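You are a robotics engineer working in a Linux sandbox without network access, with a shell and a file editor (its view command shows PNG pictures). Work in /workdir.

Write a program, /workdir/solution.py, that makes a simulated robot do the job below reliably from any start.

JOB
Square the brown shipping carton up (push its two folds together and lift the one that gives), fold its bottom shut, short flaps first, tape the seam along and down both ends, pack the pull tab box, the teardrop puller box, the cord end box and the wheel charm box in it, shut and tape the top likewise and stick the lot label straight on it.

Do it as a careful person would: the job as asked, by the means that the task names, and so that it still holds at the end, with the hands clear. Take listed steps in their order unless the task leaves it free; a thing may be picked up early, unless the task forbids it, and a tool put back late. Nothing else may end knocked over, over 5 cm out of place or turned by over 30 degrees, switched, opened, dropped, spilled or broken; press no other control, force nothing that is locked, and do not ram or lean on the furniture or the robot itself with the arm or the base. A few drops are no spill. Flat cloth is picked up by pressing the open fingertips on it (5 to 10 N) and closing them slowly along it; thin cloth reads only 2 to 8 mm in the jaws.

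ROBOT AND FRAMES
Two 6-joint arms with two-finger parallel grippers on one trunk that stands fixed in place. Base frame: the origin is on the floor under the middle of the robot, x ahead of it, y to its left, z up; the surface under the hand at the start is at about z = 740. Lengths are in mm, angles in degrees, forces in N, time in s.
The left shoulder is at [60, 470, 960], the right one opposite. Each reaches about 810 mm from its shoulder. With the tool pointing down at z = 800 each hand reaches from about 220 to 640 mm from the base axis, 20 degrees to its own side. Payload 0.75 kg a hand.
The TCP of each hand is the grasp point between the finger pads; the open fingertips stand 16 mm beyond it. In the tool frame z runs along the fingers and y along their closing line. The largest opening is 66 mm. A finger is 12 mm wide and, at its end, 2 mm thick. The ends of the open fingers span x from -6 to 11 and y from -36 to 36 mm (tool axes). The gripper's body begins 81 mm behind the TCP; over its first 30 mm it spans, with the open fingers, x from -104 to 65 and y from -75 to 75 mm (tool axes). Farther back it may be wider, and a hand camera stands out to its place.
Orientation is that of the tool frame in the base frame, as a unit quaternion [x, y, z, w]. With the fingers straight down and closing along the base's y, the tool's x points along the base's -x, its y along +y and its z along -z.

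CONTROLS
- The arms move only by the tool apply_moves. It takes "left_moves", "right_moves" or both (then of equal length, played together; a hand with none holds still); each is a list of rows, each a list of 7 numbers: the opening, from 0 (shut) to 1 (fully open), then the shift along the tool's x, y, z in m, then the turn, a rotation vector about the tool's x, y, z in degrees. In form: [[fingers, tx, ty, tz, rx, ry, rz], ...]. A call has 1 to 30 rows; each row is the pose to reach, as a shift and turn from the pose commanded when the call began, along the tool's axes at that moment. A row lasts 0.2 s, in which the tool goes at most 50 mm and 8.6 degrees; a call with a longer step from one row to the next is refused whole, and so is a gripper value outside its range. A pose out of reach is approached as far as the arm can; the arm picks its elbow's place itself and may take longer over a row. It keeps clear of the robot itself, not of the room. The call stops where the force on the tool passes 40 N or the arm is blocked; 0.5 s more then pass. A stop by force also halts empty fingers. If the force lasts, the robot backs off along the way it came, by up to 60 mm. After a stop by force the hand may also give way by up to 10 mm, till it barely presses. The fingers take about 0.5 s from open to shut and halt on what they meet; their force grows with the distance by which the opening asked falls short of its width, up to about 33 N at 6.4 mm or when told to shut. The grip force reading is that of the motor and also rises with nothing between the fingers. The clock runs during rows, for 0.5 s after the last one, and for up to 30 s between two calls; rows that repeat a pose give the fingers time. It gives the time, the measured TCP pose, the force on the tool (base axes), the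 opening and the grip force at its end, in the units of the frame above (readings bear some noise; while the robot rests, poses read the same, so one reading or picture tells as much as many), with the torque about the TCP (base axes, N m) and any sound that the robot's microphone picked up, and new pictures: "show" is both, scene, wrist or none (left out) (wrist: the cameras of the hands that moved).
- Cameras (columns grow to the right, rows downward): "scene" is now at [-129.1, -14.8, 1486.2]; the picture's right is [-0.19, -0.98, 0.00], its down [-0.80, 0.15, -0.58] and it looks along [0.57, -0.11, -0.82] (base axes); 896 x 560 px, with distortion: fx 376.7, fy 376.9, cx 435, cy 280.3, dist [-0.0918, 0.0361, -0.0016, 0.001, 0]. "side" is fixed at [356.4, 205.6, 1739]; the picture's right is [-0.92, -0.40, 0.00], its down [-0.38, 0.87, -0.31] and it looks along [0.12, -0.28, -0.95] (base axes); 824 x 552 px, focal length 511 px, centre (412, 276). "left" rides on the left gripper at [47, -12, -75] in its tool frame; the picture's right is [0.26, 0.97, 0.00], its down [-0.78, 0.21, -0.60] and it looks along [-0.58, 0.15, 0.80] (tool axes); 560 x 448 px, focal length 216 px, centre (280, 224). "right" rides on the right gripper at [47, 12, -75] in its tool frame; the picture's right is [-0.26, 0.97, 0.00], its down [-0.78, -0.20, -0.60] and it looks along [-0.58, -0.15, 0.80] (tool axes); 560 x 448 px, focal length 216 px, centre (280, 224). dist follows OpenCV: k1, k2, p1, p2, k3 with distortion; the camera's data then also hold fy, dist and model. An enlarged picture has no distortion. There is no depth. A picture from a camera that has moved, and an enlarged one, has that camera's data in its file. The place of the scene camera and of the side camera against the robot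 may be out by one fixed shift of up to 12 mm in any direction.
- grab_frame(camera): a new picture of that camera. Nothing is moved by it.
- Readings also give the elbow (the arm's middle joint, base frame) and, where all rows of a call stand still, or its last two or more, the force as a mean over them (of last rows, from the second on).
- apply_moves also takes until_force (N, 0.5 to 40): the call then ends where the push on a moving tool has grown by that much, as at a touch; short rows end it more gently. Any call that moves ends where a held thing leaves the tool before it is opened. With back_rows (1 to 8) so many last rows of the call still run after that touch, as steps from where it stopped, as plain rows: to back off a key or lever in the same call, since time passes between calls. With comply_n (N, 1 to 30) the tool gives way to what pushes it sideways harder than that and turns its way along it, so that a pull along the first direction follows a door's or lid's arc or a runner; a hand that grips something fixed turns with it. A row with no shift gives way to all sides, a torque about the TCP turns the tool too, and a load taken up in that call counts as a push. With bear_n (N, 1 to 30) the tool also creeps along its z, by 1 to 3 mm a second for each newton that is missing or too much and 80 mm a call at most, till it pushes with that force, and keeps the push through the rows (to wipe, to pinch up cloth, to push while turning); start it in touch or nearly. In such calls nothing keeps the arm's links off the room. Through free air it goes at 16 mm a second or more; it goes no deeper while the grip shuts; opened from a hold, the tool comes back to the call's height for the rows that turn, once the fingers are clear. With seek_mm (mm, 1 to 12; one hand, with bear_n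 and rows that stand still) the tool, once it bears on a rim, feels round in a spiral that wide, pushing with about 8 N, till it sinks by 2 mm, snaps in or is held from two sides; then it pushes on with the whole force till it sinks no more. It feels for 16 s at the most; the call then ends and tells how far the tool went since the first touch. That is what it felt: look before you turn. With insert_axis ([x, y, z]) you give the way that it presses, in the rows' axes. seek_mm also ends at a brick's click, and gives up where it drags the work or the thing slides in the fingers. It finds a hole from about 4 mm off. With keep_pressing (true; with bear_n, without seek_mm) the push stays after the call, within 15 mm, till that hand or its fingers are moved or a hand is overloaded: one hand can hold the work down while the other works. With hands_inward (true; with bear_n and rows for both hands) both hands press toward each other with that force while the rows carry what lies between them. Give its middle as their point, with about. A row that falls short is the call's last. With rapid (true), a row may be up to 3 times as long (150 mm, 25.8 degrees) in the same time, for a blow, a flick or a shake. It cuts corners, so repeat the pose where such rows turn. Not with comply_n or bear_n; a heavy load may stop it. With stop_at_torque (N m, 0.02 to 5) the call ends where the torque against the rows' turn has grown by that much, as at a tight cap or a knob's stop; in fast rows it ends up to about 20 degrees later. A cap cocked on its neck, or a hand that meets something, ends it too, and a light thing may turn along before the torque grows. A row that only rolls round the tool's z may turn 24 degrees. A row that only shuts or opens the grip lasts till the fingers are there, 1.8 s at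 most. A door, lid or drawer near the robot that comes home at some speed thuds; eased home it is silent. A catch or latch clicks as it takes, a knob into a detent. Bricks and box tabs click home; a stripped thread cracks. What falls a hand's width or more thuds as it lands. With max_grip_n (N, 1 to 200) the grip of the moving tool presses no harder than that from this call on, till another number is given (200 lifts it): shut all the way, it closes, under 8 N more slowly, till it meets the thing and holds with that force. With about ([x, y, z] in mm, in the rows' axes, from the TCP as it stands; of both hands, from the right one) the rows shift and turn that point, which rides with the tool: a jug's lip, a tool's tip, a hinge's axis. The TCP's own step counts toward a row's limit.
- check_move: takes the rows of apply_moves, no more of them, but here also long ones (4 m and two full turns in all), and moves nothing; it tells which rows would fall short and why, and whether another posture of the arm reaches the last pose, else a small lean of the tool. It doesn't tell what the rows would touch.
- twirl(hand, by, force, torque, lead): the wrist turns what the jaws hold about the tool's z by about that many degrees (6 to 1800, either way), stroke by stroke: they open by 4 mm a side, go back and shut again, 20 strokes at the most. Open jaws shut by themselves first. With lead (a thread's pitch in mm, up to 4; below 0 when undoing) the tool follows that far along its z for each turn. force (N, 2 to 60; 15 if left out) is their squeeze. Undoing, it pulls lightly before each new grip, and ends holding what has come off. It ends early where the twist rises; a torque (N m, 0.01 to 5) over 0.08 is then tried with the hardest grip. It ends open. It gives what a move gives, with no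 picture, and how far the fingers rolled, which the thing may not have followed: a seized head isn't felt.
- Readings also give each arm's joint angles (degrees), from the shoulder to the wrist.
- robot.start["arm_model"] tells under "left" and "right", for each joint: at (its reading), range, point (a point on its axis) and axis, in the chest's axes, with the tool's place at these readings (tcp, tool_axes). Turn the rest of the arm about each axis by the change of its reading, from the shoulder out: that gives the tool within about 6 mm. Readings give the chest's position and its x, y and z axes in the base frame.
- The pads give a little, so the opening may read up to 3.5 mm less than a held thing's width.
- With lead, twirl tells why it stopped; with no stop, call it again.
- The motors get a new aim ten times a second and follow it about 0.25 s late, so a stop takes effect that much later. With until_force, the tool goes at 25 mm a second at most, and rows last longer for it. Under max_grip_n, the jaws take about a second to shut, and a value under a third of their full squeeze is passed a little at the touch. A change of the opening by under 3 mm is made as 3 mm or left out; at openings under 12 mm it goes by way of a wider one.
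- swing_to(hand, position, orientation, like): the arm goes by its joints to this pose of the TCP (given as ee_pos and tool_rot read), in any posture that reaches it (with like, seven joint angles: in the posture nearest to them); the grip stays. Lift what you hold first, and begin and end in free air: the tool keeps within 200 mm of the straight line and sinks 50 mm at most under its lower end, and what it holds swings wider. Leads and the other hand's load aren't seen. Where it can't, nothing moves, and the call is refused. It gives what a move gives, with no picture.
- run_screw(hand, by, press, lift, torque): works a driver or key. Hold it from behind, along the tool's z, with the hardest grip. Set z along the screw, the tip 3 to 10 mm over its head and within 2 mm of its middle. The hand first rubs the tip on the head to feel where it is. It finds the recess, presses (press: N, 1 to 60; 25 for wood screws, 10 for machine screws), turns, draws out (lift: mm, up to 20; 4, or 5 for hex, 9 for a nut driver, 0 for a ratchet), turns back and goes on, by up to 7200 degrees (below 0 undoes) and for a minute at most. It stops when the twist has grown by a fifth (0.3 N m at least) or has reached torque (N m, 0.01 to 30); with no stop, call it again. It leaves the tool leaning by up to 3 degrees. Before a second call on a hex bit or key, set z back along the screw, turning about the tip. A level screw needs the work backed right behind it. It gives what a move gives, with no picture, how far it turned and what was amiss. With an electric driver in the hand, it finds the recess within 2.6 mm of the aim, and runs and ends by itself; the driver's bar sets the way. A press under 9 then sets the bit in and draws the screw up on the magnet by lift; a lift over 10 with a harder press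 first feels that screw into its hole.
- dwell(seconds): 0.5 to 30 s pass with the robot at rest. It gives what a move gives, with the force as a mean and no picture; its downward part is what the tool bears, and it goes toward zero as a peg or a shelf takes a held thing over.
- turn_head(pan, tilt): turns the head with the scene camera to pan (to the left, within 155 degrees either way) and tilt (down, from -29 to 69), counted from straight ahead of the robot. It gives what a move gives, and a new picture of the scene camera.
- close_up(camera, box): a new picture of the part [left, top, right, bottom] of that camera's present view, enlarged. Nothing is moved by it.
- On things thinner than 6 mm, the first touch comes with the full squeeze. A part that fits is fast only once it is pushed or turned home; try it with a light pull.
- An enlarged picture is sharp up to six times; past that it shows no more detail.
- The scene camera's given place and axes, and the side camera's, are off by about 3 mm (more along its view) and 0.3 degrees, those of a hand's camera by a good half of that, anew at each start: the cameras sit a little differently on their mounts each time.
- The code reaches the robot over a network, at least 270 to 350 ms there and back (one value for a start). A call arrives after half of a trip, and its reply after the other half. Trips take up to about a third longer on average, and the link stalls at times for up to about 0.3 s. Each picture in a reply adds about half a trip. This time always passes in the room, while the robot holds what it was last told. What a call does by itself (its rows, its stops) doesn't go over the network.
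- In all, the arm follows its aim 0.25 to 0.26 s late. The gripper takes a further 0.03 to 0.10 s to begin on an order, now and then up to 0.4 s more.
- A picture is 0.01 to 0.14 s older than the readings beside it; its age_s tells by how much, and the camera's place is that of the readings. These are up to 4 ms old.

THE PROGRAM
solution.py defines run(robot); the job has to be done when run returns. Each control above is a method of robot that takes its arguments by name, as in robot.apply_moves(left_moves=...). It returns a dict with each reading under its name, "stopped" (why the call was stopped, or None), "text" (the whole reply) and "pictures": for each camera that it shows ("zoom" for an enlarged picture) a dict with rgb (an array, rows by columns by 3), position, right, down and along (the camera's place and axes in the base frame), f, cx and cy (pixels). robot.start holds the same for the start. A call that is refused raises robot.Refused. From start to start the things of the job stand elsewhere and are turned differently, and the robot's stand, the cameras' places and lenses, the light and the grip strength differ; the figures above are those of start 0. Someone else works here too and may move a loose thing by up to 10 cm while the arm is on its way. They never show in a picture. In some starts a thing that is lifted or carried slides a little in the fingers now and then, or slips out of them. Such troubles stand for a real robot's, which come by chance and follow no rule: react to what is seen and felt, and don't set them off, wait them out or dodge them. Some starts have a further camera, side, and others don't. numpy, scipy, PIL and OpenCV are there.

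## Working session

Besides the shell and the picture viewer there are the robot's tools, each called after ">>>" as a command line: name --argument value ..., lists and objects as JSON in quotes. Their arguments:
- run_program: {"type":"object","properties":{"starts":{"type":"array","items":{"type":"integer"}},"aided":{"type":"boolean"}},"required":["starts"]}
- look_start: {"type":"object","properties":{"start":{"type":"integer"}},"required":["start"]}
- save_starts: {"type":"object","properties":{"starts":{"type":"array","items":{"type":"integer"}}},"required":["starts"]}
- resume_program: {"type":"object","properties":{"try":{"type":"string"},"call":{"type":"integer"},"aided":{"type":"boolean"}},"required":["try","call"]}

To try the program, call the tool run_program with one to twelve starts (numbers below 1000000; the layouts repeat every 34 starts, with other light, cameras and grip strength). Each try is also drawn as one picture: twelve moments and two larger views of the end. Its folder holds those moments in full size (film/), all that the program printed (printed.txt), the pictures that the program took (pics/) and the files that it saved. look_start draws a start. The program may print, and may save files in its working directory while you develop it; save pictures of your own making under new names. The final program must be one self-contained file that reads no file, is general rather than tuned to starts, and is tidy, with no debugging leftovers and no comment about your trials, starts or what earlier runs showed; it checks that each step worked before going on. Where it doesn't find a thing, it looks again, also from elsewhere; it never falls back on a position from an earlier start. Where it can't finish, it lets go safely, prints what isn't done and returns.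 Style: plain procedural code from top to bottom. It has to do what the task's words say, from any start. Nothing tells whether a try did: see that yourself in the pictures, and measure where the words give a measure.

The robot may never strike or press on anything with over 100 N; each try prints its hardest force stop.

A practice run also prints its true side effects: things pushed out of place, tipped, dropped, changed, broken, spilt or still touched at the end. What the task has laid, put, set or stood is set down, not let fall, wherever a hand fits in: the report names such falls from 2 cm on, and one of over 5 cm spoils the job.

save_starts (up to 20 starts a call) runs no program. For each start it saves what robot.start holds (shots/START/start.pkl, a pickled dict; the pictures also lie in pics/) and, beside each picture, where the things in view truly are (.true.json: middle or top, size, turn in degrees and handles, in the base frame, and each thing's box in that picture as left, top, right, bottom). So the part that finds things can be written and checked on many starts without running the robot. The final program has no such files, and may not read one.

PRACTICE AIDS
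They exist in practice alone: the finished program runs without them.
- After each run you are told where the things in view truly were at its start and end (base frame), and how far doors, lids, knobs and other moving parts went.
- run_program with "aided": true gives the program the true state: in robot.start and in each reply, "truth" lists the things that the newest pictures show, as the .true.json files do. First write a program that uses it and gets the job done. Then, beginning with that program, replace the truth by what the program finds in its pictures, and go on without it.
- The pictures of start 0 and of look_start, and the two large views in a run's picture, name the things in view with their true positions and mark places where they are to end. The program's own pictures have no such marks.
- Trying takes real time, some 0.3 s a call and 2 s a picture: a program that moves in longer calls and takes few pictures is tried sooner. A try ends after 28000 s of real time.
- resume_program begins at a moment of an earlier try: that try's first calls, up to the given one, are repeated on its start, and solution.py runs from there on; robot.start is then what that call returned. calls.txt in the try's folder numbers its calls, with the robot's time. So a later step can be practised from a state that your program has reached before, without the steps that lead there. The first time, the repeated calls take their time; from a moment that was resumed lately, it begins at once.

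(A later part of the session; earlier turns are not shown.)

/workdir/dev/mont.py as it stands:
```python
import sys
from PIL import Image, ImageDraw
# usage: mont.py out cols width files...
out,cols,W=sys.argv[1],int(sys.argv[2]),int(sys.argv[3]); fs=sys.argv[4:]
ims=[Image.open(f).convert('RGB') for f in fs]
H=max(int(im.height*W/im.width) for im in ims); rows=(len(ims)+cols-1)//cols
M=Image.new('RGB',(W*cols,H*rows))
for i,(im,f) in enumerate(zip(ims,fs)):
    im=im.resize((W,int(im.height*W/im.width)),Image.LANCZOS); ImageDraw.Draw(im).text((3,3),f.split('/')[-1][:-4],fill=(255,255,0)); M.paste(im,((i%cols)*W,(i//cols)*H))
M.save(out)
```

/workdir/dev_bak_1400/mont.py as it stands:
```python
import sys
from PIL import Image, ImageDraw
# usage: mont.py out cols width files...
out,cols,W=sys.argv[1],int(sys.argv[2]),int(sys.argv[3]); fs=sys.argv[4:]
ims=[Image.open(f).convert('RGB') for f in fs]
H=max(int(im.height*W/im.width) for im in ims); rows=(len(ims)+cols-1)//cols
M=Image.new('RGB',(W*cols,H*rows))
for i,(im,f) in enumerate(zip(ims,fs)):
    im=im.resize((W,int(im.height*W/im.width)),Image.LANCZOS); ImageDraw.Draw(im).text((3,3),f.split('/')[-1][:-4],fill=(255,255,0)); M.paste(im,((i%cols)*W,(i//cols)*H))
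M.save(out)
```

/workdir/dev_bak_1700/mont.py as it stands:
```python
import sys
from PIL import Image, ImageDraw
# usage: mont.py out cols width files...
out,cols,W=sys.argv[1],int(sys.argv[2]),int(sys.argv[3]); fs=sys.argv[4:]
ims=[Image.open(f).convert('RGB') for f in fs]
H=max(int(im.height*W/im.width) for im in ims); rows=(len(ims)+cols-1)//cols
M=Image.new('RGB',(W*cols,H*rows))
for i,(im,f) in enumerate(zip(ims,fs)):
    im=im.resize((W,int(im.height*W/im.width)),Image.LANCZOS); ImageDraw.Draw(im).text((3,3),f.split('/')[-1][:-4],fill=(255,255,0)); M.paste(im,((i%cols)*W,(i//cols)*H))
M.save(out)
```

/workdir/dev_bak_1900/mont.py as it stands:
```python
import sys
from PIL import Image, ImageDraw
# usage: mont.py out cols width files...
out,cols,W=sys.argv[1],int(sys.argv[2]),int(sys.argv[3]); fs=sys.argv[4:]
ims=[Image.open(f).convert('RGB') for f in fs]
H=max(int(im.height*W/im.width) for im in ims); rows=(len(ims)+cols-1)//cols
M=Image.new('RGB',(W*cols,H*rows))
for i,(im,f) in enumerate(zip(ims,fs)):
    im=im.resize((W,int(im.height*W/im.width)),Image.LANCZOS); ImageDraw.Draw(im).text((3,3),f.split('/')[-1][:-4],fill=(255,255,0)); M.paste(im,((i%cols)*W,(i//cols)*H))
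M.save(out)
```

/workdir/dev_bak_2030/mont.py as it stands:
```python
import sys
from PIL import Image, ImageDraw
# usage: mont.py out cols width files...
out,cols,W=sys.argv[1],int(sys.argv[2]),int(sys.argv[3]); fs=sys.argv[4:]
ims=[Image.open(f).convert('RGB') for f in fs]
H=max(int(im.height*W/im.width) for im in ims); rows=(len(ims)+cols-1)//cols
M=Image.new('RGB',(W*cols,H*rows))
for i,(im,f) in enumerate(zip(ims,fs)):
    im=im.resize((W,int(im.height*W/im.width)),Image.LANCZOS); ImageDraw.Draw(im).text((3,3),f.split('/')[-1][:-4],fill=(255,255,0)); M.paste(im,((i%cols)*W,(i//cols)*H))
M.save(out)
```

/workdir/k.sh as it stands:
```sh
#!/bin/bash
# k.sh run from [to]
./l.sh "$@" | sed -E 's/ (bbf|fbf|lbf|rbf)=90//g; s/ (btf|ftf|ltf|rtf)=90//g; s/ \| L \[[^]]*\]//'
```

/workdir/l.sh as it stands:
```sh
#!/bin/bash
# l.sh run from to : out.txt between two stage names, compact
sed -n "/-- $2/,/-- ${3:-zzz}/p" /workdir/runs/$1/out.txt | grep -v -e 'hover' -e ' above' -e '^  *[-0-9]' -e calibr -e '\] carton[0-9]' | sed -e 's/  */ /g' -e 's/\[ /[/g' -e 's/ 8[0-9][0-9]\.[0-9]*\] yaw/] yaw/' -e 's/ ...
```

```bash
cd /workdir && CUT=220 ./k.sh 100_start66 square | head -60; grep -E "square_carton" runs/100_start66/log.txt | tail -28 | cut -c1-250; ls runs/100_start66/*.png
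```

```text
[278] -- square
[296] dragged true ([450.0, -221.0, 742.0], -18.0, 0) wall 2.0 goal [455. -230. -27.] L [-0.8 -0. -1.3] R [2. 1.6 0.2]
[309] dragged true ([463.0, -229.0, 742.0], -28.0, 0) wall 2.0 goal [455. -230. -27.] L [-1.2 0.1 -1.3] R [1.1 1.2 -0.9]
[335] lip in 50 7.2
[337] lip 742.5 6.5 2.8
[353] 40 true ([469.0, -237.0, 743.0], -29.0, 1) wall 39.5 goal None L [5.7 2. -2.7] R [0.3 0.1 -0. ]
[362] seat -2.7
[366] rest true ([521.0, -171.0, 742.0], -35.0, 0) wall 21.1 goal None L [4.9 3. -5. ] R [-0.4 0.2 1.3]
Trying again, as the carton does not look as it should.
[414] lip in 0 3.7
[417] lip 742.7 6.5 3.1
[430] seat -0.1
 >> stopped in row 10 (right hand): the force on the tool passed its limit at 49 N 
Trying again, as stopped in row 10 (right hand): the force on the tool passed its limit at 49 N 
[482] seat -0.1
 >> stopped in row 9 (right hand): the force on the tool passed its limit at 42 N 
TROUBLE Trouble('stopped in row 9 (right hand): the force on the tool passed its limit at 42 N 
Stopped, as stopped in row 9 (right hand): the force on the tool passed its limit at 42 N 
405 square_carton:2120 hold_lip:2047 feel:344 l [416 -92 743] e[1.1 -2.5 0 ] r[-0 -0 -0] F[2 -3 -1] w0.0 q[61 55 75 -83 10 21]
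408 square_carton:2120 hold_lip:2050 l [409 -104 749] e[0.6 0.5 1.4] r[0 -0 -0] F[-3 9 8] w0.0 q[62 55 73 -71 11 10]
410 square_carton:2120 hold_lip:2051 settle:318 l [409 -104 749] e[1.3 -0.3 -0.5] r[-0 0 0] F[-3 8 8] w0.0 q[62 56 73 -71 11 11]
411 square_carton:2120 hold_lip:2051 settle:318 l [409 -104 749] e[-1.9 -1.1 -0.2] r[-0 0 -0] F[6 -11 -12] w0.0 q[63 55 73 -73 11 12]
412 square_carton:2120 hold_lip:2051 settle:318 l [409 -104 749] e[-1 0.9 1.6] r[0 0 -0] F[0 0 -7] w0.0 q[62 55 73 -68 11 7]
414 square_carton:2120 hold_lip:2052 l [421 -113 746] e[-1 0.5 0.2] r[0 -0 -0] F[-4 10 7] w0.0 q[62 58 68 -59 12 -2]
415 square_carton:2120 hold_lip:2054 feel:333 l [423 -115 739] e[-0.8 -2.9 7.3] r[-0 -0 -0] F[-4 7 10] w0.0 q[62 59 66 -59 12 -3]
416 square_carton:2120 hold_lip:2054 feel:333 l [425 -116 731] e[0.4 -5.8 14.6] r[-1 -1 -1] F[-5 9 13] w0.0 q[62 60 65 -59 12 -3]
417 square_carton:2120 hold_lip:2054 feel:344 l [422 -114 743] e[2.8 -5 2.8] r[-0 -0 -0] F[3 -8 0] w0.0 q[61 59 66 -56 12 -6]
419 square_carton:2120 hold_lip:2058 l [422 -114 743] e[2.7 -3.3 2.6] r[-1 0 0] F[2 -5 9] w0.0 q[61 59 66 -58 12 -3]
421 square_carton:2130 r [334 -376 785] e[0.4 0.6 -0.5] r[-0 -0 0] F[2 1 4] w66.0 q[7 5 147 75 23 -28]
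430 square_carton:2145 sweep:2126 r [447 -213 873] e[1.4 0.4 0.7] r[0 -0 -0] F[-9 -5 3] w66.0 q[27 11 117 54 23 17]
435 square_carton:2148 r [470 -182 845] e[1 -0.9 0.7] r[0 -0 -0] F[-8 -5 5] w66.0 q[28 19 114 76 20 -5]
443 square_carton:2105 rest:825 l [392 -97 1001] e[0.4 -0.1 1.7] r[-0 -0 0] F[4 -7 2] w0.0 q[64 30 69 -21 33 -43] | r [451 -209 1001] e[-0 -0.3 -0.1] r[-0 0 0] F[-7 -4 -3] w66.0 q[26 -0 107 35 38 40]
452 square_carton:2105 rest:826 l [240 520 1040] e[0.7 -0.8 0.7] r[0 0 -0] F[-4 -2 -6] w0.0 q[-14 -31 119 -0 92 -14] | r [240 -520 1040] e[0.9 0.2 2.4] r[-0 -0 0] F[2 1 -4] w66.0 q[-5 -35 122 -0 93 -5]
462 square_carton:2118 l [428 -63 850] e[-0.9 -2.1 -0.2] r[0 -0 -1] F[-5 9 4] w0.0 q[58 39 83 -38 11 -27] | r [402 -273 984] e[0.9 -0.8 -0.5] r[0 -0 -0] F[-6 -4 -1] w66.0 q[22 -9 116 26 44 43]
467 square_carton:2120 hold_flap:2080 l [421 -107 757] e[0.6 -0.3 2 ] r[0 -0 -0] F[-4 9 8] w0.0 q[61 55 71 -60 11 -2]
468 square_carton:2120 hold_flap:2081 settle:318 l [421 -107 757] e[0.2 -1.6 2.9] r[-1 -0 -0] F[-2 4 6] w0.0 q[61 56 71 -61 11 -1]
469 square_carton:2120 hold_flap:2081 settle:318 l [421 -107 757] e[0 1.9 -2 ] r[1 0 0] F[-3 10 7] w0.0 q[61 56 71 -57 12 -5]
471 square_carton:2120 hold_flap:2081 settle:318 l [421 -107 757] e[-1 0.6 -1.5] r[0 0 -0] F[2 -3 -7] w0.0 q[61 56 70 -57 11 -6]
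472 square_carton:2120 hold_flap:2082 feel:333 l [421 -107 749] e[-0 -1.1 -1.5] r[0 0 -0] F[-4 7 8] w0.0 q[61 57 70 -61 11 -2]
473 square_carton:2120 hold_flap:2082 feel:333 l [421 -107 741] e[1.3 -3.5 4.9] r[-0 -0 -0] F[-4 7 12] w0.0 q[61 58 69 -64 10 2]
474 square_carton:2120 hold_flap:2082 feel:333 l [421 -107 733] e[3.2 -6.8 12.5] r[-1 -1 -1] F[-4 8 14] w0.0 q[61 58 68 -67 10 5]
475 square_carton:2120 hold_flap:2082 feel:344 l [421 -107 746] e[1.9 -5.2 0.1] r[-1 0 -0] F[3 -9 2] w0.0 q[61 58 69 -64 10 2]
476 square_carton:2120 hold_flap:2083 l [421 -107 746] e[1.3 -3.7 0.1] r[-1 0 0] F[3 -8 6] w0.0 q[61 58 69 -64 10 3]
479 square_carton:2130 r [402 -273 879] e[-0.2 0.8 -1.4] r[0 0 -0] F[1 -0 5] w66.0 q[22 1 127 43 27 23]
482 square_carton:2145 sweep:2126 r [448 -208 873] e[-0.6 1 1.6] r[0 0 -0] F[-8 -5 4] w66.0 q[28 11 117 53 22 19]
487 square_carton:2148 r [468 -179 848] e[1.9 -1.3 0.8] r[0 -0 -0] F[-6 -3 3] w66.0 q[29 19 113 73 19 -1]
runs/100_start66/carton01.png
runs/100_start66/carton02.png
runs/100_start66/carton03.png
runs/100_start66/carton04.png
runs/100_start66/carton05.png
runs/100_start66/carton06.png
runs/100_start66/film.png
```

```bash
cd /workdir && grep -E "square_carton" runs/100_start66/log.txt | sed -n 8,36p | cut -c1-200; grep -E "carton0" runs/100_start66/out.txt; cd runs/100_start66; python3 ../../dev/mont.py ../../v/a.png 3 430 carton0[1-6].png
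```

```text
304 square_carton:2111 drag_flat_carton:1809 r [407 -337 749] e[1.1 -0.2 3.4] r[0 -0 -0] F[-2 -1 22] w66.0 q[21 25 117 0 37 40]
307 square_carton:2111 drag_flat_carton:1811 r [401 -337 749] e[0.4 -0.2 4.2] r[0 -0 -0] F[5 1 5] w66.0 q[21 25 119 0 36 50]
309 square_carton:2111 drag_flat_carton:1812 r [401 -337 900] e[1.1 1.2 -0.9] r[-0 -0 0] F[0 0 -6] w66.0 q[22 7 111 -0 62 50]
318 square_carton:2118 l [384 -87 850] e[-2 -0.5 -0.7] r[-0 0 0] F[-4 9 5] w0.0 q[66 40 81 -57 21 1] | r [293 -459 847] e[-0.7 0.9 0.9] r[-0 -0 0] F[8 -3 -3] w66.0 q[-17 -14 150 43 46 -20]
321 square_carton:2120 hold_lip:2045 l [377 -112 762] e[1.5 0 0.5] r[-0 -0 0] F[-3 10 6] w0.0 q[68 54 74 -71 20 17]
323 square_carton:2120 hold_lip:2046 l [377 -112 750] e[0.8 -0.9 0.6] r[-0 -0 0] F[-3 10 6] w0.0 q[68 55 73 -74 20 20]
324 square_carton:2120 hold_lip:2047 feel:333 l [377 -112 742] e[0.7 -2.1 0.6] r[-0 -0 -0] F[-5 11 9] w0.0 q[68 57 72 -76 19 22]
325 square_carton:2120 hold_lip:2047 feel:333 l [377 -112 734] e[1.7 -4.4 8.2] r[-1 -1 -0] F[-10 18 19] w0.0 q[68 57 72 -78 19 24]
326 square_carton:2120 hold_lip:2047 feel:344 l [377 -112 742] e[1.9 -5.1 0.3] r[-0 -1 -0] F[4 -7 -1] w0.0 q[68 57 71 -76 19 22]
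329 square_carton:2120 hold_lip:2050 l [371 -126 749] e[1.2 -1.4 1.2] r[-0 -0 0] F[-4 13 6] w0.0 q[69 57 69 -68 21 14]
330 square_carton:2120 hold_lip:2051 settle:318 l [371 -126 749] e[-0.6 -0.9 -0.2] r[0 0 -0] F[5 -13 -11] w0.0 q[69 57 69 -68 21 15]
332 square_carton:2120 hold_lip:2051 settle:318 l [371 -126 749] e[0.3 1.1 -0.4] r[0 -0 0] F[4 -8 -9] w0.0 q[69 57 69 -69 22 16]
333 square_carton:2120 hold_lip:2051 settle:318 l [371 -126 749] e[-0.6 -1.4 1.8] r[-0 -0 -0] F[-1 -1 -7] w0.0 q[69 57 69 -69 21 15]
335 square_carton:2120 hold_lip:2052 l [384 -133 746] e[-0.3 -1.3 3.7] r[-0 -0 -0] F[-5 13 9] w0.0 q[68 59 65 -64 21 10]
336 square_carton:2120 hold_lip:2054 feel:333 l [386 -134 738] e[0.5 -4.6 11.1] r[-1 -1 -0] F[-5 12 12] w0.0 q[68 60 63 -64 21 9]
337 square_carton:2120 hold_lip:2054 feel:344 l [383 -133 747] e[5 -1.7 -2.2] r[-1 0 0] F[2 -8 0] w0.0 q[67 60 63 -63 21 9]
339 square_carton:2120 hold_lip:2058 l [383 -133 747] e[5.4 0.4 -2.3] r[-1 1 1] F[3 -7 8] w0.0 q[67 60 63 -61 21 9]
341 square_carton:2132 r [295 -458 765] e[-3.2 -0.6 -0.3] r[-0 -0 -0] F[0 -1 2] w66.0 q[-18 7 153 69 32 -53]
343 square_carton:2133 r [295 -458 750] e[-3.9 1.3 -1.1] r[0 0 -0] F[-3 1 5] w66.0 q[-17 12 153 76 30 -60]
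344 square_carton:2134 feel:333 r [295 -458 747] e[-4.2 1.7 -2.2] r[0 0 -0] F[-6 0 5] w66.0 q[-17 13 153 78 30 -62]
345 square_carton:2134 feel:333 r [295 -458 744] e[-3.4 1.6 -1.4] r[0 0 -0] F[-6 1 5] w66.0 q[-17 14 153 79 30 -63]
346 square_carton:2134 feel:333 r [295 -458 741] e[-2.9 1.1 0.1] r[0 0 -1] F[-15 -2 26] w65.0 q[-17 14 153 80 30 -64]
347 square_carton:2134 feel:344 r [295 -458 741] e[-2.9 0.8 -0.2] r[0 1 -1] F[-13 -1 26] w64.8 q[-17 14 153 80 30 -64]
349 square_carton:2136 r [303 -445 744] e[0.8 -2.2 0.3] r[-0 0 -1] F[-4 -6 -6] w66.0 q[-13 14 152 82 29 -61]
353 square_carton:2137 sweep:2126 r [322 -412 827] e[0.3 0.1 -0 ] r[0 0 -1] F[1 -2 -8] w66.0 q[-3 -6 147 52 35 -15]
362 square_carton:2145 sweep:2126 r [399 -281 874] e[1.5 2.3 1.7] r[0 0 -0] F[-8 -4 2] w66.0 q[18 1 131 62 30 -2]
366 square_carton:2152 sweep:2126 r [351 -361 871] e[-0.4 0.2 1.3] r[0 -0 -0] F[10 3 -4] w66.0 q[7 -9 139 45 37 4]
378 square_carton:2105 rest:825 l [356 -112 1002] e[0.9 0.4 -0.3] r[-0 -0 0] F[2 -5 2] w0.0 q[70 32 65 -32 42 -26] | r [341 -382 1002] e[0.4 0.1 0.5] r[0 0 0] F[-6 0 -4] w66.0 q[3 -23 124 30 63 23]
386 square_carton:2105 rest:826 l [240 520 1040] e[-0.4 -1.6 -1.4] r[0 0 0] F[-4 -1 -6] w0.0 q[-14 -31 119 -0 92 -14] | r [240 -520 1040] e[-0 -2.5 2.4] r[-0 -0 0] F[1 -0 -5] w66.0 q[-6 -35 122 -0 93 
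[353] carton01 [ 467.  -240.3  -31.2   40.7] share 0.64
[366] carton02 [ 393.9 -171.6  -36.4   87.1] share 0.30
[386] carton03 [ 513.9 -177.4  -34.8   21.6] share 0.62
[396] carton04 [ 516.2 -173.2  -35.4   22.2] share 0.73
[452] carton05 [ 515.2 -173.   -35.2   85.3] share 0.75
[462] carton06 [ 515.4 -172.7  -35.4   85.2] share 0.68
```

View /workdir/v/a.png

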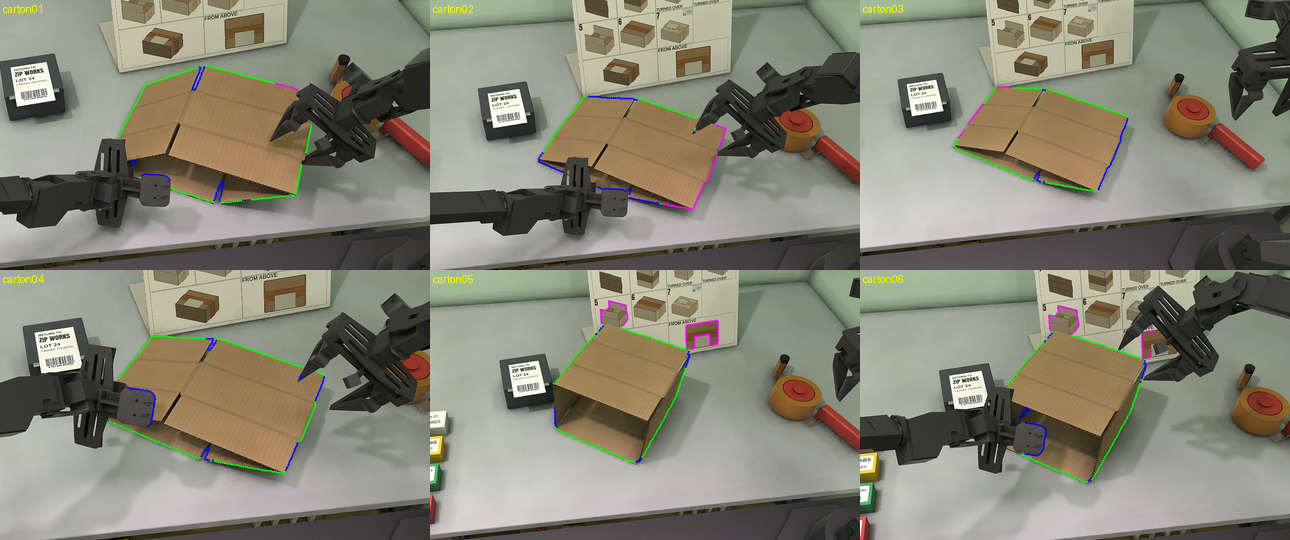

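```bash
cd /workdir && for d in runs/099_start* runs/100_start*; do echo -n "${d:5} "; sed -n '/-- square/,/-- stand/p' $d/out.txt | grep -E "lip [0-9]|40 true|seat|rest true|top true|left true|Trying|carton0" | sed -E 's/^\[[0-9]+\] //; s/ goal None//; s/ R \[.*//; s/true //; s/\.0//g; s/, 74[0-9]//; s/  */ /g; s/carton0[0-9] \[.* ([0-9.]+)\] share.*/<\1>/; s/lip 7[0-9.]* /lip /' | tr '\n' ';' | cut -c1-330; echo; done
```

```text
099_start50 lip 6.5 3.2;40 ([510, -155], -10, 0) wall 40.2 L [ 3.7 -0.7 0.4];<38.6>;seat 0.4;top ([510, -155], -10, 0) wall 135 L [ 3.8 -0.6 0.4];rest ([510, -155], -10, 0) wall 84.3 L [ 3.8 -0.7 0.4];<85.2>;seat 0.4;seat 0.4;top ([510, -155], -10, 0) wall 134.9 L [ 3.9 -0.7 0.4];rest ([510, -155], -10, 0) wall 90 L [ 3.9 -0.8 0.4];<90.2>;s

099_start51 lip 6.5 3;40 ([473, -114], -4, 0) wall 39.4 L [-0.2 -0.5 -0.7];<42.5>;seat -0.2;top ([473, -114], -4, 0) wall 134.5 L [-0.2 -0.3 -0.7];rest ([473, -114], -4, 0) wall 83.7 L [-0.1 -0.3 -0.7];<85.4>;seat -0.2;seat -0.1;top ([473, -114], -4, 0) wall 135 L [ 0. -0.2 -0.7];rest ([473, -114], -4, 0) wall 90.1 L [ 0. -0.2 -0.7];<91.6>;

099_start53 lip 6.5 3.2;40 ([463, -223], -24, 1) wall 39.6 L [3.3 0.1 0.3];<40.6>;seat 0.3;top ([463, -222], -24, 0) wall 135 L [3.4 0.4 0.4];rest ([463, -222], -24, 0) wall 84.4 L [3.4 0.4 0.4];<82.6>;seat 0.3;seat 0.3;top ([465, -221], -23, 0) wall 135 L [4.6 1.2 0.1];rest ([466, -221], -23, 0) wall 90.3 L [4.5 1.2 0.2];<89.3>;seat 0.1;le

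099_start55 lip 6.5 3.3;40 ([467, -230], -27, 0) wall 38.7 L [ 7.1 3. -2.9];<39.4>;seat 0.1;top ([468, -230], -27, 0) wall 133.2 L [ 7.3 3.2 -2.8];rest ([468, -230], -27, 0) wall 81.5 L [ 7.3 3.2 -2.8];<79.1>;seat 0.1;seat 0.1;top ([470, -228], -26, 0) wall 135 L [ 7.5 3.3 -2.9];rest ([470, -228], -26, 0) wall 89.8 L [ 7.6 3.3 -2.8];<87.4>;

099_start56 lip 6.5 2.7;40 ([498, -160], -16, 0) wall 39 L [ 1.6 -0.2 -0.2];<38.2>;seat -0.2;top ([498, -160], -16, 0) wall 133.6 L [ 1.7 0. -0.2];rest ([499, -160], -16, 0) wall 82.3 L [ 1.7 0.1 -0.2];<82.1>;seat -0.2;seat -0.2;top ([499, -160], -16, 0) wall 134.6 L [ 1.8 0.2 -0.2];rest ([499, -160], -16, 0) wall 89.3 L [ 1.8 0.3 -0.2];<89

099_start57 lip 6.5 2.8;40 ([456, -199], -24, 1) wall 40.3 L [ 0.8 -0.5 -0.2];<38.4>;seat -0;top ([456, -199], -24, 0) wall 134.9 L [ 0.9 -0.4 -0.2];rest ([456, -199], -24, 0) wall 84.1 L [ 0.9 -0.4 -0.3];<87.6>;seat -0.1;seat -0.1;top ([456, -198], -24, 0) wall 133 L [ 1. -0.4 -0.3];rest ([456, -198], -24, 0) wall 87.1 L [ 1. -0.3 -0.2];<9

099_start58 lip 6.5 2.8;40 ([495, -117], -21, 0) wall 39.6 L [ 0.7 -3.2 0.3];<40.3>;seat -0.2;top ([495, -116], -21, 0) wall 134.6 L [ 0.7 -2.9 0.3];rest ([495, -116], -21, 0) wall 83.5 L [ 0.7 -2.8 0.3];<80.4>;seat -0.2;seat -0.2;top ([496, -115], -21, 0) wall 135 L [ 1.2 -1.8 0.3];rest ([496, -115], -21, 0) wall 90.1 L [ 1.1 -1.8 0.4];<84

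099_start59 lip 6.5 2.9;40 ([483, -190], -13, 0) wall 39.8 L [ 2.7 0.9 -0. ];<41.3>;seat -0.2;top ([483, -190], -13, 0) wall 134.3 L [2.8 1. 0. ];rest ([483, -190], -13, 0) wall 83.4 L [2.8 1. 0. ];<82.9>;seat -0.2;seat -0.2;top ([484, -190], -13, 0) wall 135 L [ 3.1 1.1 -0.1];rest ([484, -190], -13, 0) wall 90 L [3. 1.1 0. ];<87.7>;seat -0

099_start60 lip 6.5 2.7;40 ([493, -148], -11, 0) wall 39.9 L [ 1.7 0.4 -0.5];<39.4>;seat 0.1;top ([493, -147], -11, 0) wall 135 L [ 1.9 0.6 -0.5];rest ([493, -147], -11, 0) wall 84.4 L [ 1.9 0.6 -0.5];carton02 [ 495.8 -148. -11.1 84. ] share 0.47;seat 0.2;seat 0.2;top ([493, -147], -11, 0) wall 135 L [ 2.1 0.7 -0.5];rest ([494, -147], -11, 

099_start61 lip 6.5 3.1;40 ([472, -129], -9, 0) wall 39.5 L [ 0.8 0.2 -0.5];<35.4>;seat -0.2;top ([472, -129], -9, 0) wall 134.8 L [ 0.9 0.3 -0.5];rest ([472, -129], -9, 0) wall 83.9 L [ 1. 0.3 -0.5];<85.1>;seat -0.2;seat -0.1;top ([472, -128], -9, 0) wall 135 L [ 1. 0.4 -0.4];rest ([472, -128], -9, 0) wall 89.9 L [ 1. 0.4 -0.4];<88.7>;seat

099_start62 lip 6.5 3;40 ([487, -211], -29, 0) wall 39.3 L [6.4 1.4 0.7];<40.3>;seat 0;top ([487, -211], -29, 0) wall 132.2 L [6.5 1.5 0.7];rest ([487, -211], -29, 0) wall 80.8 L [6.5 1.5 0.7];<80.2>;seat 0;seat 0;top ([487, -211], -29, 0) wall 133.7 L [6.5 1.6 0.7];rest ([487, -211], -29, 0) wall 87.8 L [6.5 1.6 0.7];<89.2>;seat 0;left ([4

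099_start63 lip 6.5 2.5;40 ([524, -71], -2, 0) wall 38.8 L [ 0.4 -3.2 0.3];<40.8>;seat 0.2;top ([524, -71], -2, 0) wall 134.6 L [ 0.4 -3. 0.3];rest ([524, -71], -2, 0) wall 84 L [ 0.4 -2.9 0.3];<84.9>;seat 0.2;seat 0.2;top ([524, -71], -2, 0) wall 135 L [ 0.5 -2.7 0.2];rest ([524, -71], -2, 0) wall 90.2 L [ 0.6 -2.7 0.3];<90.1>;seat 0.3;lef

100_start64 lip 6.5 2.6;40 ([480, -145], -21, 0) wall 40 L [ 2.2 -0.9 0.3];<41.4>;seat -0;top ([480, -145], -21, 0) wall 133.9 L [ 2.3 -0.8 0.4];rest ([480, -145], -21, 0) wall 83.3 L [ 2.3 -0.7 0.4];<82.5>;seat 0.1;seat 0.1;top ([480, -145], -21, 0) wall 134.6 L [ 2.4 -0.6 0.4];rest ([480, -145], -21, 0) wall 89.6 L [ 2.4 -0.6 0.4];carton0

100_start65 lip 6.5 3.1;40 ([472, -203], -22, 0) wall 40.8 L [3.5 0.3 0.7];<41.5>;seat 0.2;top ([472, -203], -22, 0) wall 135 L [3.6 0.6 0.7];rest ([472, -203], -22, 0) wall 84.2 L [3.6 0.6 0.7];<84.2>;seat 0.2;seat 0.2;top ([473, -202], -22, 0) wall 135 L [4.4 0.9 0.7];rest ([473, -202], -22, 0) wall 90.2 L [4.3 0.9 0.7];<90.3>;seat 0.3;le

100_start66 lip 6.5 2.8;40 ([469, -237], -29, 1) wall 39.5 L [ 5.7 2. -2.7];<40.7>;seat -2.7;rest ([521, -171], -35, 0) wall 21.1 L [ 4.9 3. -5. ];<87.1>;Trying again, as the carton does not look as it should.;<21.6>;<22.2>;lip 6.5 3.1;seat -0.1;Trying again, as stopped in row 10 (right hand): the force on the tool passed its limit at 49 N 

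100_start67 lip 6.5 3.1;40 ([497, -165], -9, 0) wall 39.7 L [3.1 0.4 0.4];<41.1>;seat -0.1;top ([497, -165], -9, 0) wall 134.6 L [3.2 0.6 0.4];rest ([497, -165], -9, 0) wall 84.2 L [3.2 0.6 0.4];<86.1>;seat -0.1;seat -0;top ([497, -164], -9, 0) wall 135 L [3.3 0.7 0.5];rest ([497, -164], -9, 0) wall 90.2 L [3.3 0.7 0.4];<89.3>;seat -0.1;lef

100_start68 lip 6.5 3.4;40 ([494, -165], -26, 0) wall 39.4 L [ 4.7 -0.1 0.7];<40.5>;seat 0;top ([495, -165], -26, 0) wall 134.3 L [4.8 0.1 0.7];rest ([495, -165], -26, 0) wall 83.5 L [4.7 0.1 0.7];<82.4>;seat 0;seat 0;top ([495, -164], -26, 0) wall 135 L [5.2 0.5 0.8];rest ([495, -164], -26, 0) wall 90.2 L [5.2 0.5 0.8];<88.4>;seat 0.1;left

100_start69 lip 6.5 2.8;40 ([487, -133], -25, 0) wall 39.3 L [3.7 0.2 0.2];<39.6>;seat 0.1;top ([487, -132], -25, 0) wall 134 L [3.8 0.4 0.3];rest ([487, -132], -25, 0) wall 83 L [3.7 0.4 0.3];<81.6>;seat 0.1;seat 0;top ([488, -131], -24, 0) wall 135 L [5. 1.3 0.1];rest ([488, -130], -24, 0) wall 90 L [4.9 1.3 0.2];<88.2>;seat -0.1;left ([4

100_start70 lip 6.5 3;40 ([470, -172], -31, 0) wall 39.2 L [5.5 0.2 0.9];carton01 [ 469.3 -172.3 -32.3 40. ] share 0.66;seat 0.5;top ([470, -172], -31, 0) wall 133.6 L [5.5 0.4 0.9];rest ([470, -172], -31, 0) wall 82.5 L [5.5 0.4 0.9];<82.7>;seat 0.5;seat 0.5;top ([470, -172], -31, 0) wall 134.7 L [5.5 0.5 0.9];rest ([470, -172], -31, 0) wa

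100_start71 lip 6.5 3.1;40 ([481, -111], 0, 0) wall 39 L [ 1.7 -0.4 0.1];<37.9>;seat 0.1;top ([482, -111], 0, 0) wall 135 L [ 1.9 -0.2 0. ];rest ([482, -110], 0, 0) wall 84.5 L [ 1.8 -0.2 0. ];<86.8>;seat 0.1;seat 0.1;top ([482, -110], 0, 0) wall 135 L [ 1.9 -0.1 0. ];rest ([482, -110], 0, 0) wall 90.2 L [ 1.9 -0.1 0. ];<89.5>;seat 0.1;left

100_start72 lip 6.5 3.2;40 ([474, -116], -21, 0) wall 40.4 L [ 3.9 -0.1 0.4];<41.8>;seat -0.3;top ([474, -116], -21, 0) wall 134.4 L [ 4.1 -0.1 0.4];rest ([474, -116], -21, 0) wall 83.7 L [ 4. -0.1 0.3];<82.8>;seat -0.4;seat -0.4;top ([475, -115], -20, 0) wall 135 L [ 4.7 -0.1 0.5];rest ([475, -115], -20, 0) wall 90.1 L [ 4.6 -0.2 0.5];<90.

100_start73 lip 6.5 2.8;40 ([477, -157], -12, 0) wall 39.6 L [ 2.6 0.4 -0.3];<36.2>;seat -0;top ([477, -157], -12, 0) wall 133.7 L [ 2.6 0.6 -0.3];rest ([477, -157], -12, 0) wall 82.2 L [ 2.6 0.6 -0.3];<80.9>;seat -0.1;seat -0.1;top ([478, -156], -12, 0) wall 135 L [ 3.5 1.1 -0.4];rest ([478, -156], -12, 0) wall 89.7 L [ 3.4 1.1 -0.3];<89.7

100_start74 lip 6.5 3.3;40 ([450, -238], -22, 0) wall 40 L [4.5 1.3 0.4];<41.6>;seat -0.1;top ([450, -238], -22, 0) wall 134.1 L [4.5 1.4 0.4];rest ([450, -238], -22, 0) wall 82.8 L [4.5 1.4 0.4];<82.6>;seat -0.1;seat -0.1;top ([451, -238], -22, 0) wall 135 L [4.8 1.5 0.4];rest ([451, -238], -22, 0) wall 89.8 L [4.8 1.5 0.4];<86.8>;seat -0.

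100_start75 lip 6.5 3.2;40 ([482, -172], -15, 0) wall 40 L [ 3.2 -0.3 0.3];<41.8>;seat -0.1;top ([482, -172], -15, 0) wall 134.9 L [ 3.4 -0.3 0.3];rest ([482, -172], -15, 0) wall 84.4 L [ 3.4 -0.3 0.2];<81.7>;seat -0.1;seat -0.1;top ([483, -171], -15, 0) wall 135 L [ 3.9 -0.1 0.1];rest ([483, -171], -15, 0) wall 90.4 L [ 3.9 -0.1 0.2];<88.8
```

```bash
cd /workdir && CUT=200 ./k.sh 100_start69 flip | head -30; grep -E "turn_over" runs/100_start69/log.txt | head -16 | cut -c1-270; echo; grep -E "turn_over" runs/100_start70/log.txt | sed -n 4,10p | cut -c1-270; grep -h ">> stopped" runs/100*/out.txt runs/099*/out.txt | cut -c1-100; grep -B2 ">> stopped" runs/100_start7[02]/out.txt | cut -c1-150
```

```text
[781] -- flip
clasped t=795 d [-0.1 3.6] yaw 1.8 R [0. 1. 1.7] 
lifted t=799 d [1.4 5.4 923.3] yaw 2.1 tilt 2 R [-0.8 2. 0.1] 
rolled t=808 d [1.8 48.5] yaw 2.1 tilt 29 R [0.5 2.2 0.9] 
 >> stopped in row 7 (right hand): the force on the tool passed its limit at 40 N 
Trying again, as stopped in row 7 (right hand): the force on the tool passed its limit at 40 N 
 >> stopped in row 5 (left hand): the force on the tool passed its limit at 40 N 
Trying again, as stopped in row 5 (left hand): the force on the tool passed its limit at 40 N 
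 >> stopped in row 5 (left hand): the force on the tool passed its limit at 40 N 
TROUBLE Trouble('stopped in row 5 (left hand): the force on the tool passed its limit at 40 N 
Stopped, as stopped in row 5 (left hand): the force on the tool passed its limit at 40 N 
790 turn_over:1488 take_carton:1471 l [316 56 970] e[0.6 -0.5 -0.2] r[0 -0 -0] F[-4 6 2] w65.7 q[49 8 134 148 44 34] | r [439 -248 970] e[-0.9 -0.2 0 ] r[0 -0 0] F[-11 0 2] w65.8 q[4 34 88 69 101 68]
792 turn_over:1488 take_carton:1472 l [329 22 838] e[-0.3 -0.4 1 ] r[0 -0 0] F[-2 5 6] w65.7 q[52 36 126 159 62 21] | r [425 -215 838] e[2 0.7 0 ] r[0 -0 -0] F[-10 -2 6] w65.8 q[8 49 90 70 92 54]
793 turn_over:1488 take_carton:1473 settle:318 r [425 -215 838] e[-0.5 0.1 -0.3] r[0 -0 0] F[11 2 -9] w65.8 q[8 49 90 70 92 53]
795 turn_over:1488 take_carton:1474 l [334 10 838] e[-0.4 -1 0.7] r[0 0 0] F[-6 12 7] w65.8 q[52 37 123 159 60 23] | r [420 -203 838] e[0.9 0.4 1.7] r[0 -1 -0] F[12 -5 -9] w65.7 q[10 48 92 72 91 53]
799 turn_over:1489 l [379 165 900] e[1.8 -0.5 1.7] r[-0 -0 0] F[-7 8 4] w65.7 q[16 28 121 94 75 47] | r [371 -65 900] e[2 -0.9 0.1] r[0 -0 -0] F[10 -2 -8] w65.7 q[32 30 116 110 64 48]
808 turn_over:1491 l [379 165 900] e[1.4 -1.4 1 ] r[-0 1 1] F[9 3 -8] w65.7 q[16 27 120 94 74 -131] | r [371 -65 900] e[2.2 0.4 0.9] r[1 0 -1] F[8 -1 -9] w65.8 q[32 29 115 110 63 -130]
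813 turn_over:1493 l [390 166 841] e[0.9 0.2 0.8] r[-0 -0 -0] F[-5 2 5] w65.7 q[15 38 117 97 76 -142] | r [398 -60 889] e[0.2 -0.6 -0 ] r[-0 0 0] F[3 2 2] w65.8 q[31 36 111 117 69 -132]
830 turn_over:1488 take_carton:1471 l [399 212 970] e[0.3 1 -1 ] r[0 0 0] F[3 1 3] w65.7 q[8 15 122 88 76 59] | r [416 -116 970] e[-0.7 0.5 0.5] r[-0 -0 0] F[-9 -3 2] w65.8 q[21 24 106 91 71 66]
834 turn_over:1488 take_carton:1472 l [406 184 861] e[-0.5 -0.2 0.5] r[-0 -0 -0] F[-6 2 4] w65.7 q[12 35 119 97 75 42] | r [416 -88 850] e[-0.7 -0.3 0.1] r[0 -0 0] F[-1 0 3] w65.8 q[25 42 104 100 70 50]
843 turn_over:1488 take_carton:1471 l [398 212 970] e[-0.2 -0.9 -0.1] r[0 -0 -0] F[1 0 4] w65.7 q[8 15 122 89 76 59] | r [418 -115 970] e[1.2 -0.2 0.1] r[-0 -0 -0] F[-8 -4 3] w65.8 q[21 25 105 90 72 67]
848 turn_over:1488 take_carton:1472 l [405 185 860] e[0.4 -0.3 0.5] r[-0 -0 -0] F[-7 2 5] w65.7 q[12 34 120 97 74 41] | r [417 -89 855] e[-0.5 0.1 0.5] r[0 -0 0] F[-1 0 4] w65.8 q[24 42 103 98 70 52]

822 turn_over:1489 l [379 165 900] e[0.6 0.4 1.2] r[-0 -0 0] F[-8 6 4] w65.9 q[16 30 119 94 75 47] | r [371 -65 900] e[2.3 -1.8 0.8] r[0 -0 -0] F[10 -2 -9] w65.5 q[31 30 117 111 64 47]
831 turn_over:1491 l [379 165 900] e[2.6 1 1.5] r[-1 -0 1] F[10 5 -8] w65.9 q[16 29 118 94 75 -132] | r [371 -65 900] e[2.6 -0.7 1.5] r[0 -0 -1] F[10 -2 -9] w65.5 q[31 29 117 110 64 -132]
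834 turn_over:1493 l [379 165 825] e[3.6 0.2 2.9] r[-1 -0 1] F[-8 10 7] w65.9 q[16 42 115 96 76 -142] | r [371 -65 825] e[2.5 -1.2 3.1] r[1 -0 -0] F[-7 -11 6] w65.9 q[31 42 114 115 68 -143]
836 turn_over:1494 leave_carton:1480 l [379 165 807] e[4.1 0.4 5.1] r[-1 0 1] F[-7 10 10] w65.9 q[16 45 114 97 76 -144] | r [371 -65 807] e[2.1 -0.8 3 ] r[1 -0 -0] F[-6 -11 8] w65.9 q[31 45 113 116 69 -145]
838 turn_over:1494 leave_carton:1482 l [380 179 813] e[-0.8 -0.1 0.7] r[-0 0 -0] F[6 -2 -10] w65.9 q[14 44 115 94 77 -144] | r [370 -79 813] e[-1.2 -0.2 1.2] r[0 -0 0] F[7 5 -10] w65.5 q[30 43 115 113 69 -145]
841 turn_over:1494 leave_carton:1483 l [381 214 980] e[-0.1 -0.7 0.1] r[-0 -0 -0] F[-2 -1 -7] w65.9 q[8 16 119 84 80 -119] | r [369 -114 980] e[-0.6 -0.2 0.8] r[-0 -0 -0] F[-1 0 -7] w65.5 q[25 14 121 99 65 -119]
842 turn_over:1495 rest:825 l [381 214 1000] e[-0.5 0 0.2] r[0 -0 -0] F[-1 -1 -6] w65.9 q[8 13 118 83 80 -115] | r [369 -114 1000] e[0.1 -0.8 0.8] r[-0 0 -0] F[0 -0 -7] w65.5 q[25 11 120 97 65 -115]
   >> stopped in row 3 (right hand): the held thing left the tool; the commanded pose is now the mea
   >> stopped in row 3 (right hand): the held thing left the tool; the commanded pose is now the mea
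   >> stopped in row 3 (right hand): the held thing left the tool; the commanded pose is now the mea
   >> stopped in row 10 (right hand): the force on the tool passed its limit at 49 N (the readings a
   >> stopped in row 9 (right hand): the force on the tool passed its limit at 42 N (the readings ar
   >> stopped in row 10 (left hand): the held thing left the tool; the commanded pose is now the mea
   >> stopped in row 3 (right hand): the held thing left the tool; the commanded pose is now the mea
   >> stopped in row 7 (right hand): the force on the tool passed its limit at 40 N (the readings ar
   >> stopped in row 5 (left hand): the force on the tool passed its limit at 40 N (the readings are
   >> stopped in row 5 (left hand): the force on the tool passed its limit at 40 N (the readings are
   >> stopped in row 12 (left hand): the force on the tool passed its limit at 40 N (the readings ar
   >> stopped in row 9 (right hand): the force on the tool passed its limit at 40 N (the readings ar
   >> stopped in row 3 (right hand): the force on the tool passed its limit at 40 N (the readings ar
   >> stopped in row 3 (right hand): the held thing left the tool; the commanded pose is now the mea
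   >> stopped in row 3 (right hand): the held thing left the tool; the commanded pose is now the mea
   >> stopped in row 3 (right hand): the held thing left the tool; the commanded pose is now the mea
   >> stopped in row 3 (right hand): the held thing left the tool; the commanded pose is now the mea
   >> stopped in row 12 (left hand): the force on the tool passed its limit at 40 N (the readings ar
   >> stopped in row 3 (right hand): the held thing left the tool; the commanded pose is now the mea
   >> stopped (right hand): the held thing left the tool; the commanded pose is now the measured one
   >> stopped in row 6 (right hand): the force on the tool passed its limit at 40 N (the readings ar
   >> stopped in row 5 (left hand): the held thing left the tool; the commanded pose is now the meas
   >> stopped in row 3 (right hand): the held thing left the tool; the commanded pose is now the mea
   >> stopped in row 5 (left hand): the force on the tool passed its limit at 40 N (the readings are
   >> stopped in row 5 (left hand): the held thing left the tool; the commanded pose is now the meas
   >> stopped in row 6 (left hand): the held thing left the tool; the commanded pose is now the meas
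   >> stopped in row 3 (right hand): the held thing left the tool; the commanded pose is now the mea
   >> stopped in row 8 (right hand): the force on the tool passed its limit at 40 N (the readings ar
   >> stopped in row 3 (right hand): the force on the tool passed its limit at 40 N (the readings ar
   >> stopped in row 3 (right hand): the held thing left the tool; the commanded pose is now the mea
   >> stopped in row 8 (left hand): the held thing left the tool; the commanded pose is now the meas
   >> stopped in row 3 (right hand): the held thing left the tool; the commanded pose is now the mea
   >> stopped in row 3 (right hand): the held thing left the tool; the commanded pose is now the mea
runs/100_start70/out.txt-creased   t=518 d [  1.9   2.4 861.2] yaw -0.0 tilt 0 lw=89 rbf=14 rw=89 | L [0.1 1.3 1.8] R [0.6 0.1 0.6] 
runs/100_start70/out.txt-[524] carton09 [ 382.8 -101.3   16.    -0.2] share 0.79
runs/100_start70/out.txt:   >> stopped in row 12 (left hand): the force on the tool passed its limit at 40 N (the readings are from after the stop); t
--
runs/100_start72/out.txt-far-52    t=1270 d [ -1.1   1.2 787.3] yaw 0.9 tilt 0 bbf=90 btf=90 fbf=90 ftf=90 lbf=90 ltf=90 lw=90 rtf=90 | L [ 6.7  9.4 -
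runs/100_start72/out.txt-   >> heard: snap
runs/100_start72/out.txt:   >> stopped in row 9 (right hand): the force on the tool passed its limit at 40 N (the readings are from after the stop); t
runs/100_start72/out.txt:   >> stopped in row 3 (right hand): the force on the tool passed its limit at 40 N (the readings are from after the stop); t
```

```bash
cd /workdir && for f in runs/09[0-9]*/out.txt runs/100*/out.txt; do grep -hE "^(clasped|lifted|rolled|down) " $f | awk -v f=${f:5:11} '/^rolled/{print f, p; print "      " $0} {p=$0}' | sed -E 's/t=[0-9]+ +//; s/ [a-z]+=[-0-9]+//g; s/ +/ /g' | tr '\n' ' ' | cut -c1-220; echo; done | grep rolled | tail -42
```

```text
090_start35 lifted d [ 0.3 8.4 924.3] yaw 0.8 tilt 2 | L [1.9 2.7 1.6] R [-4.6 6.4 -0.8]   rolled d [ 4.6 6.2 877.6] yaw 0.7 tilt 2 | L [5.8 7.1 1.3] R [-0.2 1.5 0.3]  
090_start39 lifted d [ -1.6 10.6 924.8] yaw 2.3 tilt 1 | L [1.1 3.4 0.9] R [-2.2 4.8 0. ]   rolled d [ 0.6 8.7 881.1] yaw 0.5 tilt 1 | L [3.3 6.3 1.3] R [ 0. 2.2 -0.1]  
090_start40 lifted d [ -3.1 2.8 925.5] yaw 1.3 tilt 1 | L [-2.8 -2.2 1.2] R [-3.6 6.2 0. ]   rolled d [ 3.2 4.4 877.9] yaw -0.6 tilt 1 | L [2.2 5.1 1.4] R [ 2. -0.2 1. ]  
090_start41 lifted d [ -0.1 3.3 907.4] yaw 0.5 tilt 32 | L [0. 2.2 1.4] R [-0.1 0.4 -1. ]   rolled d [ 0.8 -0.9 886.3] yaw 0.3 tilt 34 | L [0.8 3.9 1.8] R [ 1. -0.5 1.2]  
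090_start42 lifted d [ -1.3 6.6 923.9] yaw 1.7 tilt 2 | L [1.4 2.7 3.7] R [-2.1 4. -1.3]   rolled d [ 1.7 5.6 875.8] yaw -1.1 tilt 3 | L [2.9 5.2 1.2] R [-0.6 3. -0.3]  
090_start44 lifted d [ -1.4 10.5 924.4] yaw 1.4 tilt 2 | L [2.1 2.7 0.8] R [-4.2 6.2 -0.2]   rolled d [ 0.8 6.3 879.5] yaw 1.0 tilt 3 | L [4.6 6.7 0.6] R [-1.8 2.4 0.6]  
090_start47 lifted d [ 0.3 0.1 925.1] yaw 3.8 tilt 0 | L [1.7 5.2 1.7] R [ 1.5 -2.9 0.9]   rolled d [ -4.6 3.4 878.4] yaw -3.1 tilt 1 | L [-2.3 -1. 0.6] R [-1.7 6.5 1.7]  
099_start50 lifted d [ 0.7 6.8 924.3] yaw 1.9 tilt 0 | L [1. 3.5 1.7] R [-2.5 0.6 0.4]   rolled d [ 1.3 7.2 873.7] yaw -3.1 tilt 2 | L [1. 3. 0.4] R [-2.4 3.5 -0.4]  
099_start51 lifted d [ -0.5 0.3 925. ] yaw 0.2 tilt 1 | L [1.2 3.2 1.7] R [-1.5 3.6 1.3]   rolled d [ -2.2 -8.2 874.3] yaw 0.6 tilt 14 | L [0.6 3.2 1.4] R [-1.5 5.2 1.9]  
099_start53 lifted d [ 1. 4.7 924.7] yaw 2.3 tilt 1 | L [0.3 1.5 2.8] R [-2.4 3.3 0.3]   rolled d [ 5.4 9.3 877.3] yaw -0.7 tilt 2 | L [3.6 6.1 2.7] R [ 1.1 -0.5 1. ]  
099_start55 lifted d [ -1.3 4.4 929.1] yaw -0.9 tilt 1 | L [2.1 8.1 9.5] R [-0.4 1.9 1.4]   rolled d [ -1.9 4.3 881.3] yaw 2.1 tilt 2 | L [0.1 6.3 9.7] R [-1.7 3.6 0.5]  
099_start56 lifted d [ 0.4 5.4 925.5] yaw 3.0 tilt 0 | L [0.7 5.4 2.2] R [ 2.9 -3.5 0.1]   rolled d [ -4. 8.2 881. ] yaw -3.5 tilt 1 | L [-3.8 -2.8 1.7] R [-1.3 6.3 1.4]  
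099_start57 lifted d [ -1.5 7.4 924. ] yaw 1.3 tilt 2 | L [0.3 2.4 1.6] R [-5.2 5.3 -1.5]   rolled d [ 5.2 6.9 875.5] yaw -0.3 tilt 2 | L [5.1 6.6 1.6] R [ 0.4 -0.5 -0.1]  
099_start58 lifted d [ 1.7 -1.3 924.5] yaw 1.1 tilt 1 | L [0.6 3. 1.6] R [0.6 0.7 0.2]   rolled d [ 0.2 2.1 875.5] yaw -1.1 tilt 1 | L [-0.7 1.4 0.9] R [0.1 3. 1.4]  
099_start59 lifted d [ -0.1 6.3 923.6] yaw 1.4 tilt 1 | L [0.5 1.6 1.7] R [-0.8 2.7 -0.3]   rolled d [ 1.6 7.8 898.2] yaw -1.1 tilt 37 | L [1.7 4.8 1.9] R [ 0.6 1.6 -0.6]  
099_start60 lifted d [ -3.5 8.5 923.8] yaw 1.3 tilt 2 | L [0.6 1.9 0. ] R [-4. 6.4 -1.1]   rolled d [ 0.7 7.7 879.3] yaw 0.0 tilt 2 | L [4.4 6. 0.3] R [ 0.2 -0.3 0.5]  
099_start61 lifted d [ 1.5 -4.7 923. ] yaw 2.2 tilt 3 | L [-0.5 2. 2.6] R [-2.2 4.2 0.7]   rolled d [ 4.1 -9.5 881.6] yaw -0.8 tilt 3 | L [1.7 3.6 1.1] R [0.6 0.2 0.8]  
099_start62 lifted d [ 3.9 5.5 923.8] yaw 0.6 tilt 1 | L [-1.6 0.8 1.5] R [ 1.3 -0.4 0.6]   rolled d [ 2.5 15. 919. ] yaw -0.4 tilt 41 | L [-3.1 -0. 0.9] R [0.9 2.7 0.5]  
099_start63 lifted d [ -3.5 -1. 924.8] yaw 1.2 tilt 1 | L [-2.1 1.3 2. ] R [-1.3 0.8 1.2]   rolled d [ -3.1 -21.6 867.3] yaw -0.7 tilt 31 | L [-0.3 0.9 0.8] R [0.5 1.3 2.2]  
100_start65 lifted d [ 0.5 -0.2 924.3] yaw 1.7 tilt 1 | L [1.5 3.1 1.1] R [-4.9 7. -1.7]   rolled d [ 5.6 5.1 876.2] yaw 0.0 tilt 3 | L [5.5 6.9 1.9] R [-0.8 2.7 -0.3]  
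100_start67 lifted d [ -2.7 3.3 924.5] yaw 1.4 tilt 1 | L [0.1 3.3 2.2] R [-2.3 3.2 0.6]   rolled d [ -1.7 -12.1 868.5] yaw -1.5 tilt 25 | L [0.9 2.2 1.7] R [-0.7 1.4 1.1]  
100_start68 lifted d [ 1.7 4. 922.1] yaw 1.9 tilt 2 | L [0.1 2.5 1.4] R [-0.6 3.3 0.3]   rolled d [ 3.8 2.1 880.8] yaw -2.1 tilt 3 | L [1.1 2.7 2. ] R [0.7 0.2 0.6]  
100_start69 lifted d [ 1.4 5.4 923.3] yaw 2.1 tilt 2 | L [-0.4 1.9 1.7] R [-0.8 2. 0.1]   rolled d [ 1.8 48.5 869.8] yaw 2.1 tilt 29 | L [-1.4 1.5 1. ] R [0.5 2.2 0.9]  
100_start70 lifted d [ -1.4 3.5 923.8] yaw 2.1 tilt 2 | L [0.4 0.6 1.2] R [-1.7 2.3 0.8]   rolled d [ -0.7 -3.8 871.9] yaw -1.5 tilt 17 | L [1. 2.6 1.5] R [-0.6 2.6 1.5]  
100_start71 lifted d [ -1.9 2. 923.3] yaw 0.3 tilt 1 | L [-1. 2.9 2.2] R [-1.9 1.9 -0.1]   rolled d [ -1.3 -10.8 869.1] yaw -0.4 tilt 21 | L [-0. 1.9 0.3] R [-0. 2.6 1.5]  
100_start72 lifted d [ 0.1 2.3 923.5] yaw 0.9 tilt 2 | L [-0.2 1.5 2.1] R [-0.8 3.8 -0.1]   rolled d [ 2. -19.2 867.1] yaw -1.1 tilt 34 | L [1.3 1.8 1.4] R [0.9 1. 0.8]  
100_start73 lifted d [ -4.7 0.5 925.1] yaw 1.7 tilt 3 | L [-1.9 0.4 2.8] R [-1.3 1.7 1. ]   rolled d [ -2.3 12.6 903.6] yaw -0.4 tilt 24 | L [0.5 4.2 1.9] R [ 1.3 0.3 -0.1]  
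100_start74 lifted d [ -0.8 1.8 925.6] yaw 0.1 tilt 1 | L [ 0.2 -0.3 1.5] R [-1.3 1.7 0.2]   rolled d [ 0.7 -5.5 871.9] yaw -0.5 tilt 14 | L [1.4 2.5 1.8] R [0.1 1.5 1.4]  
100_start75 lifted d [ -2.9 4.9 924.5] yaw 1.0 tilt 1 | L [0.5 3.9 1.1] R [-4.1 5.4 0.2]   rolled d [ -0.8 6.3 880.1] yaw 0.8 tilt 2 | L [3.5 6.2 1.6] R [-0.2 3.7 2.5]  
```

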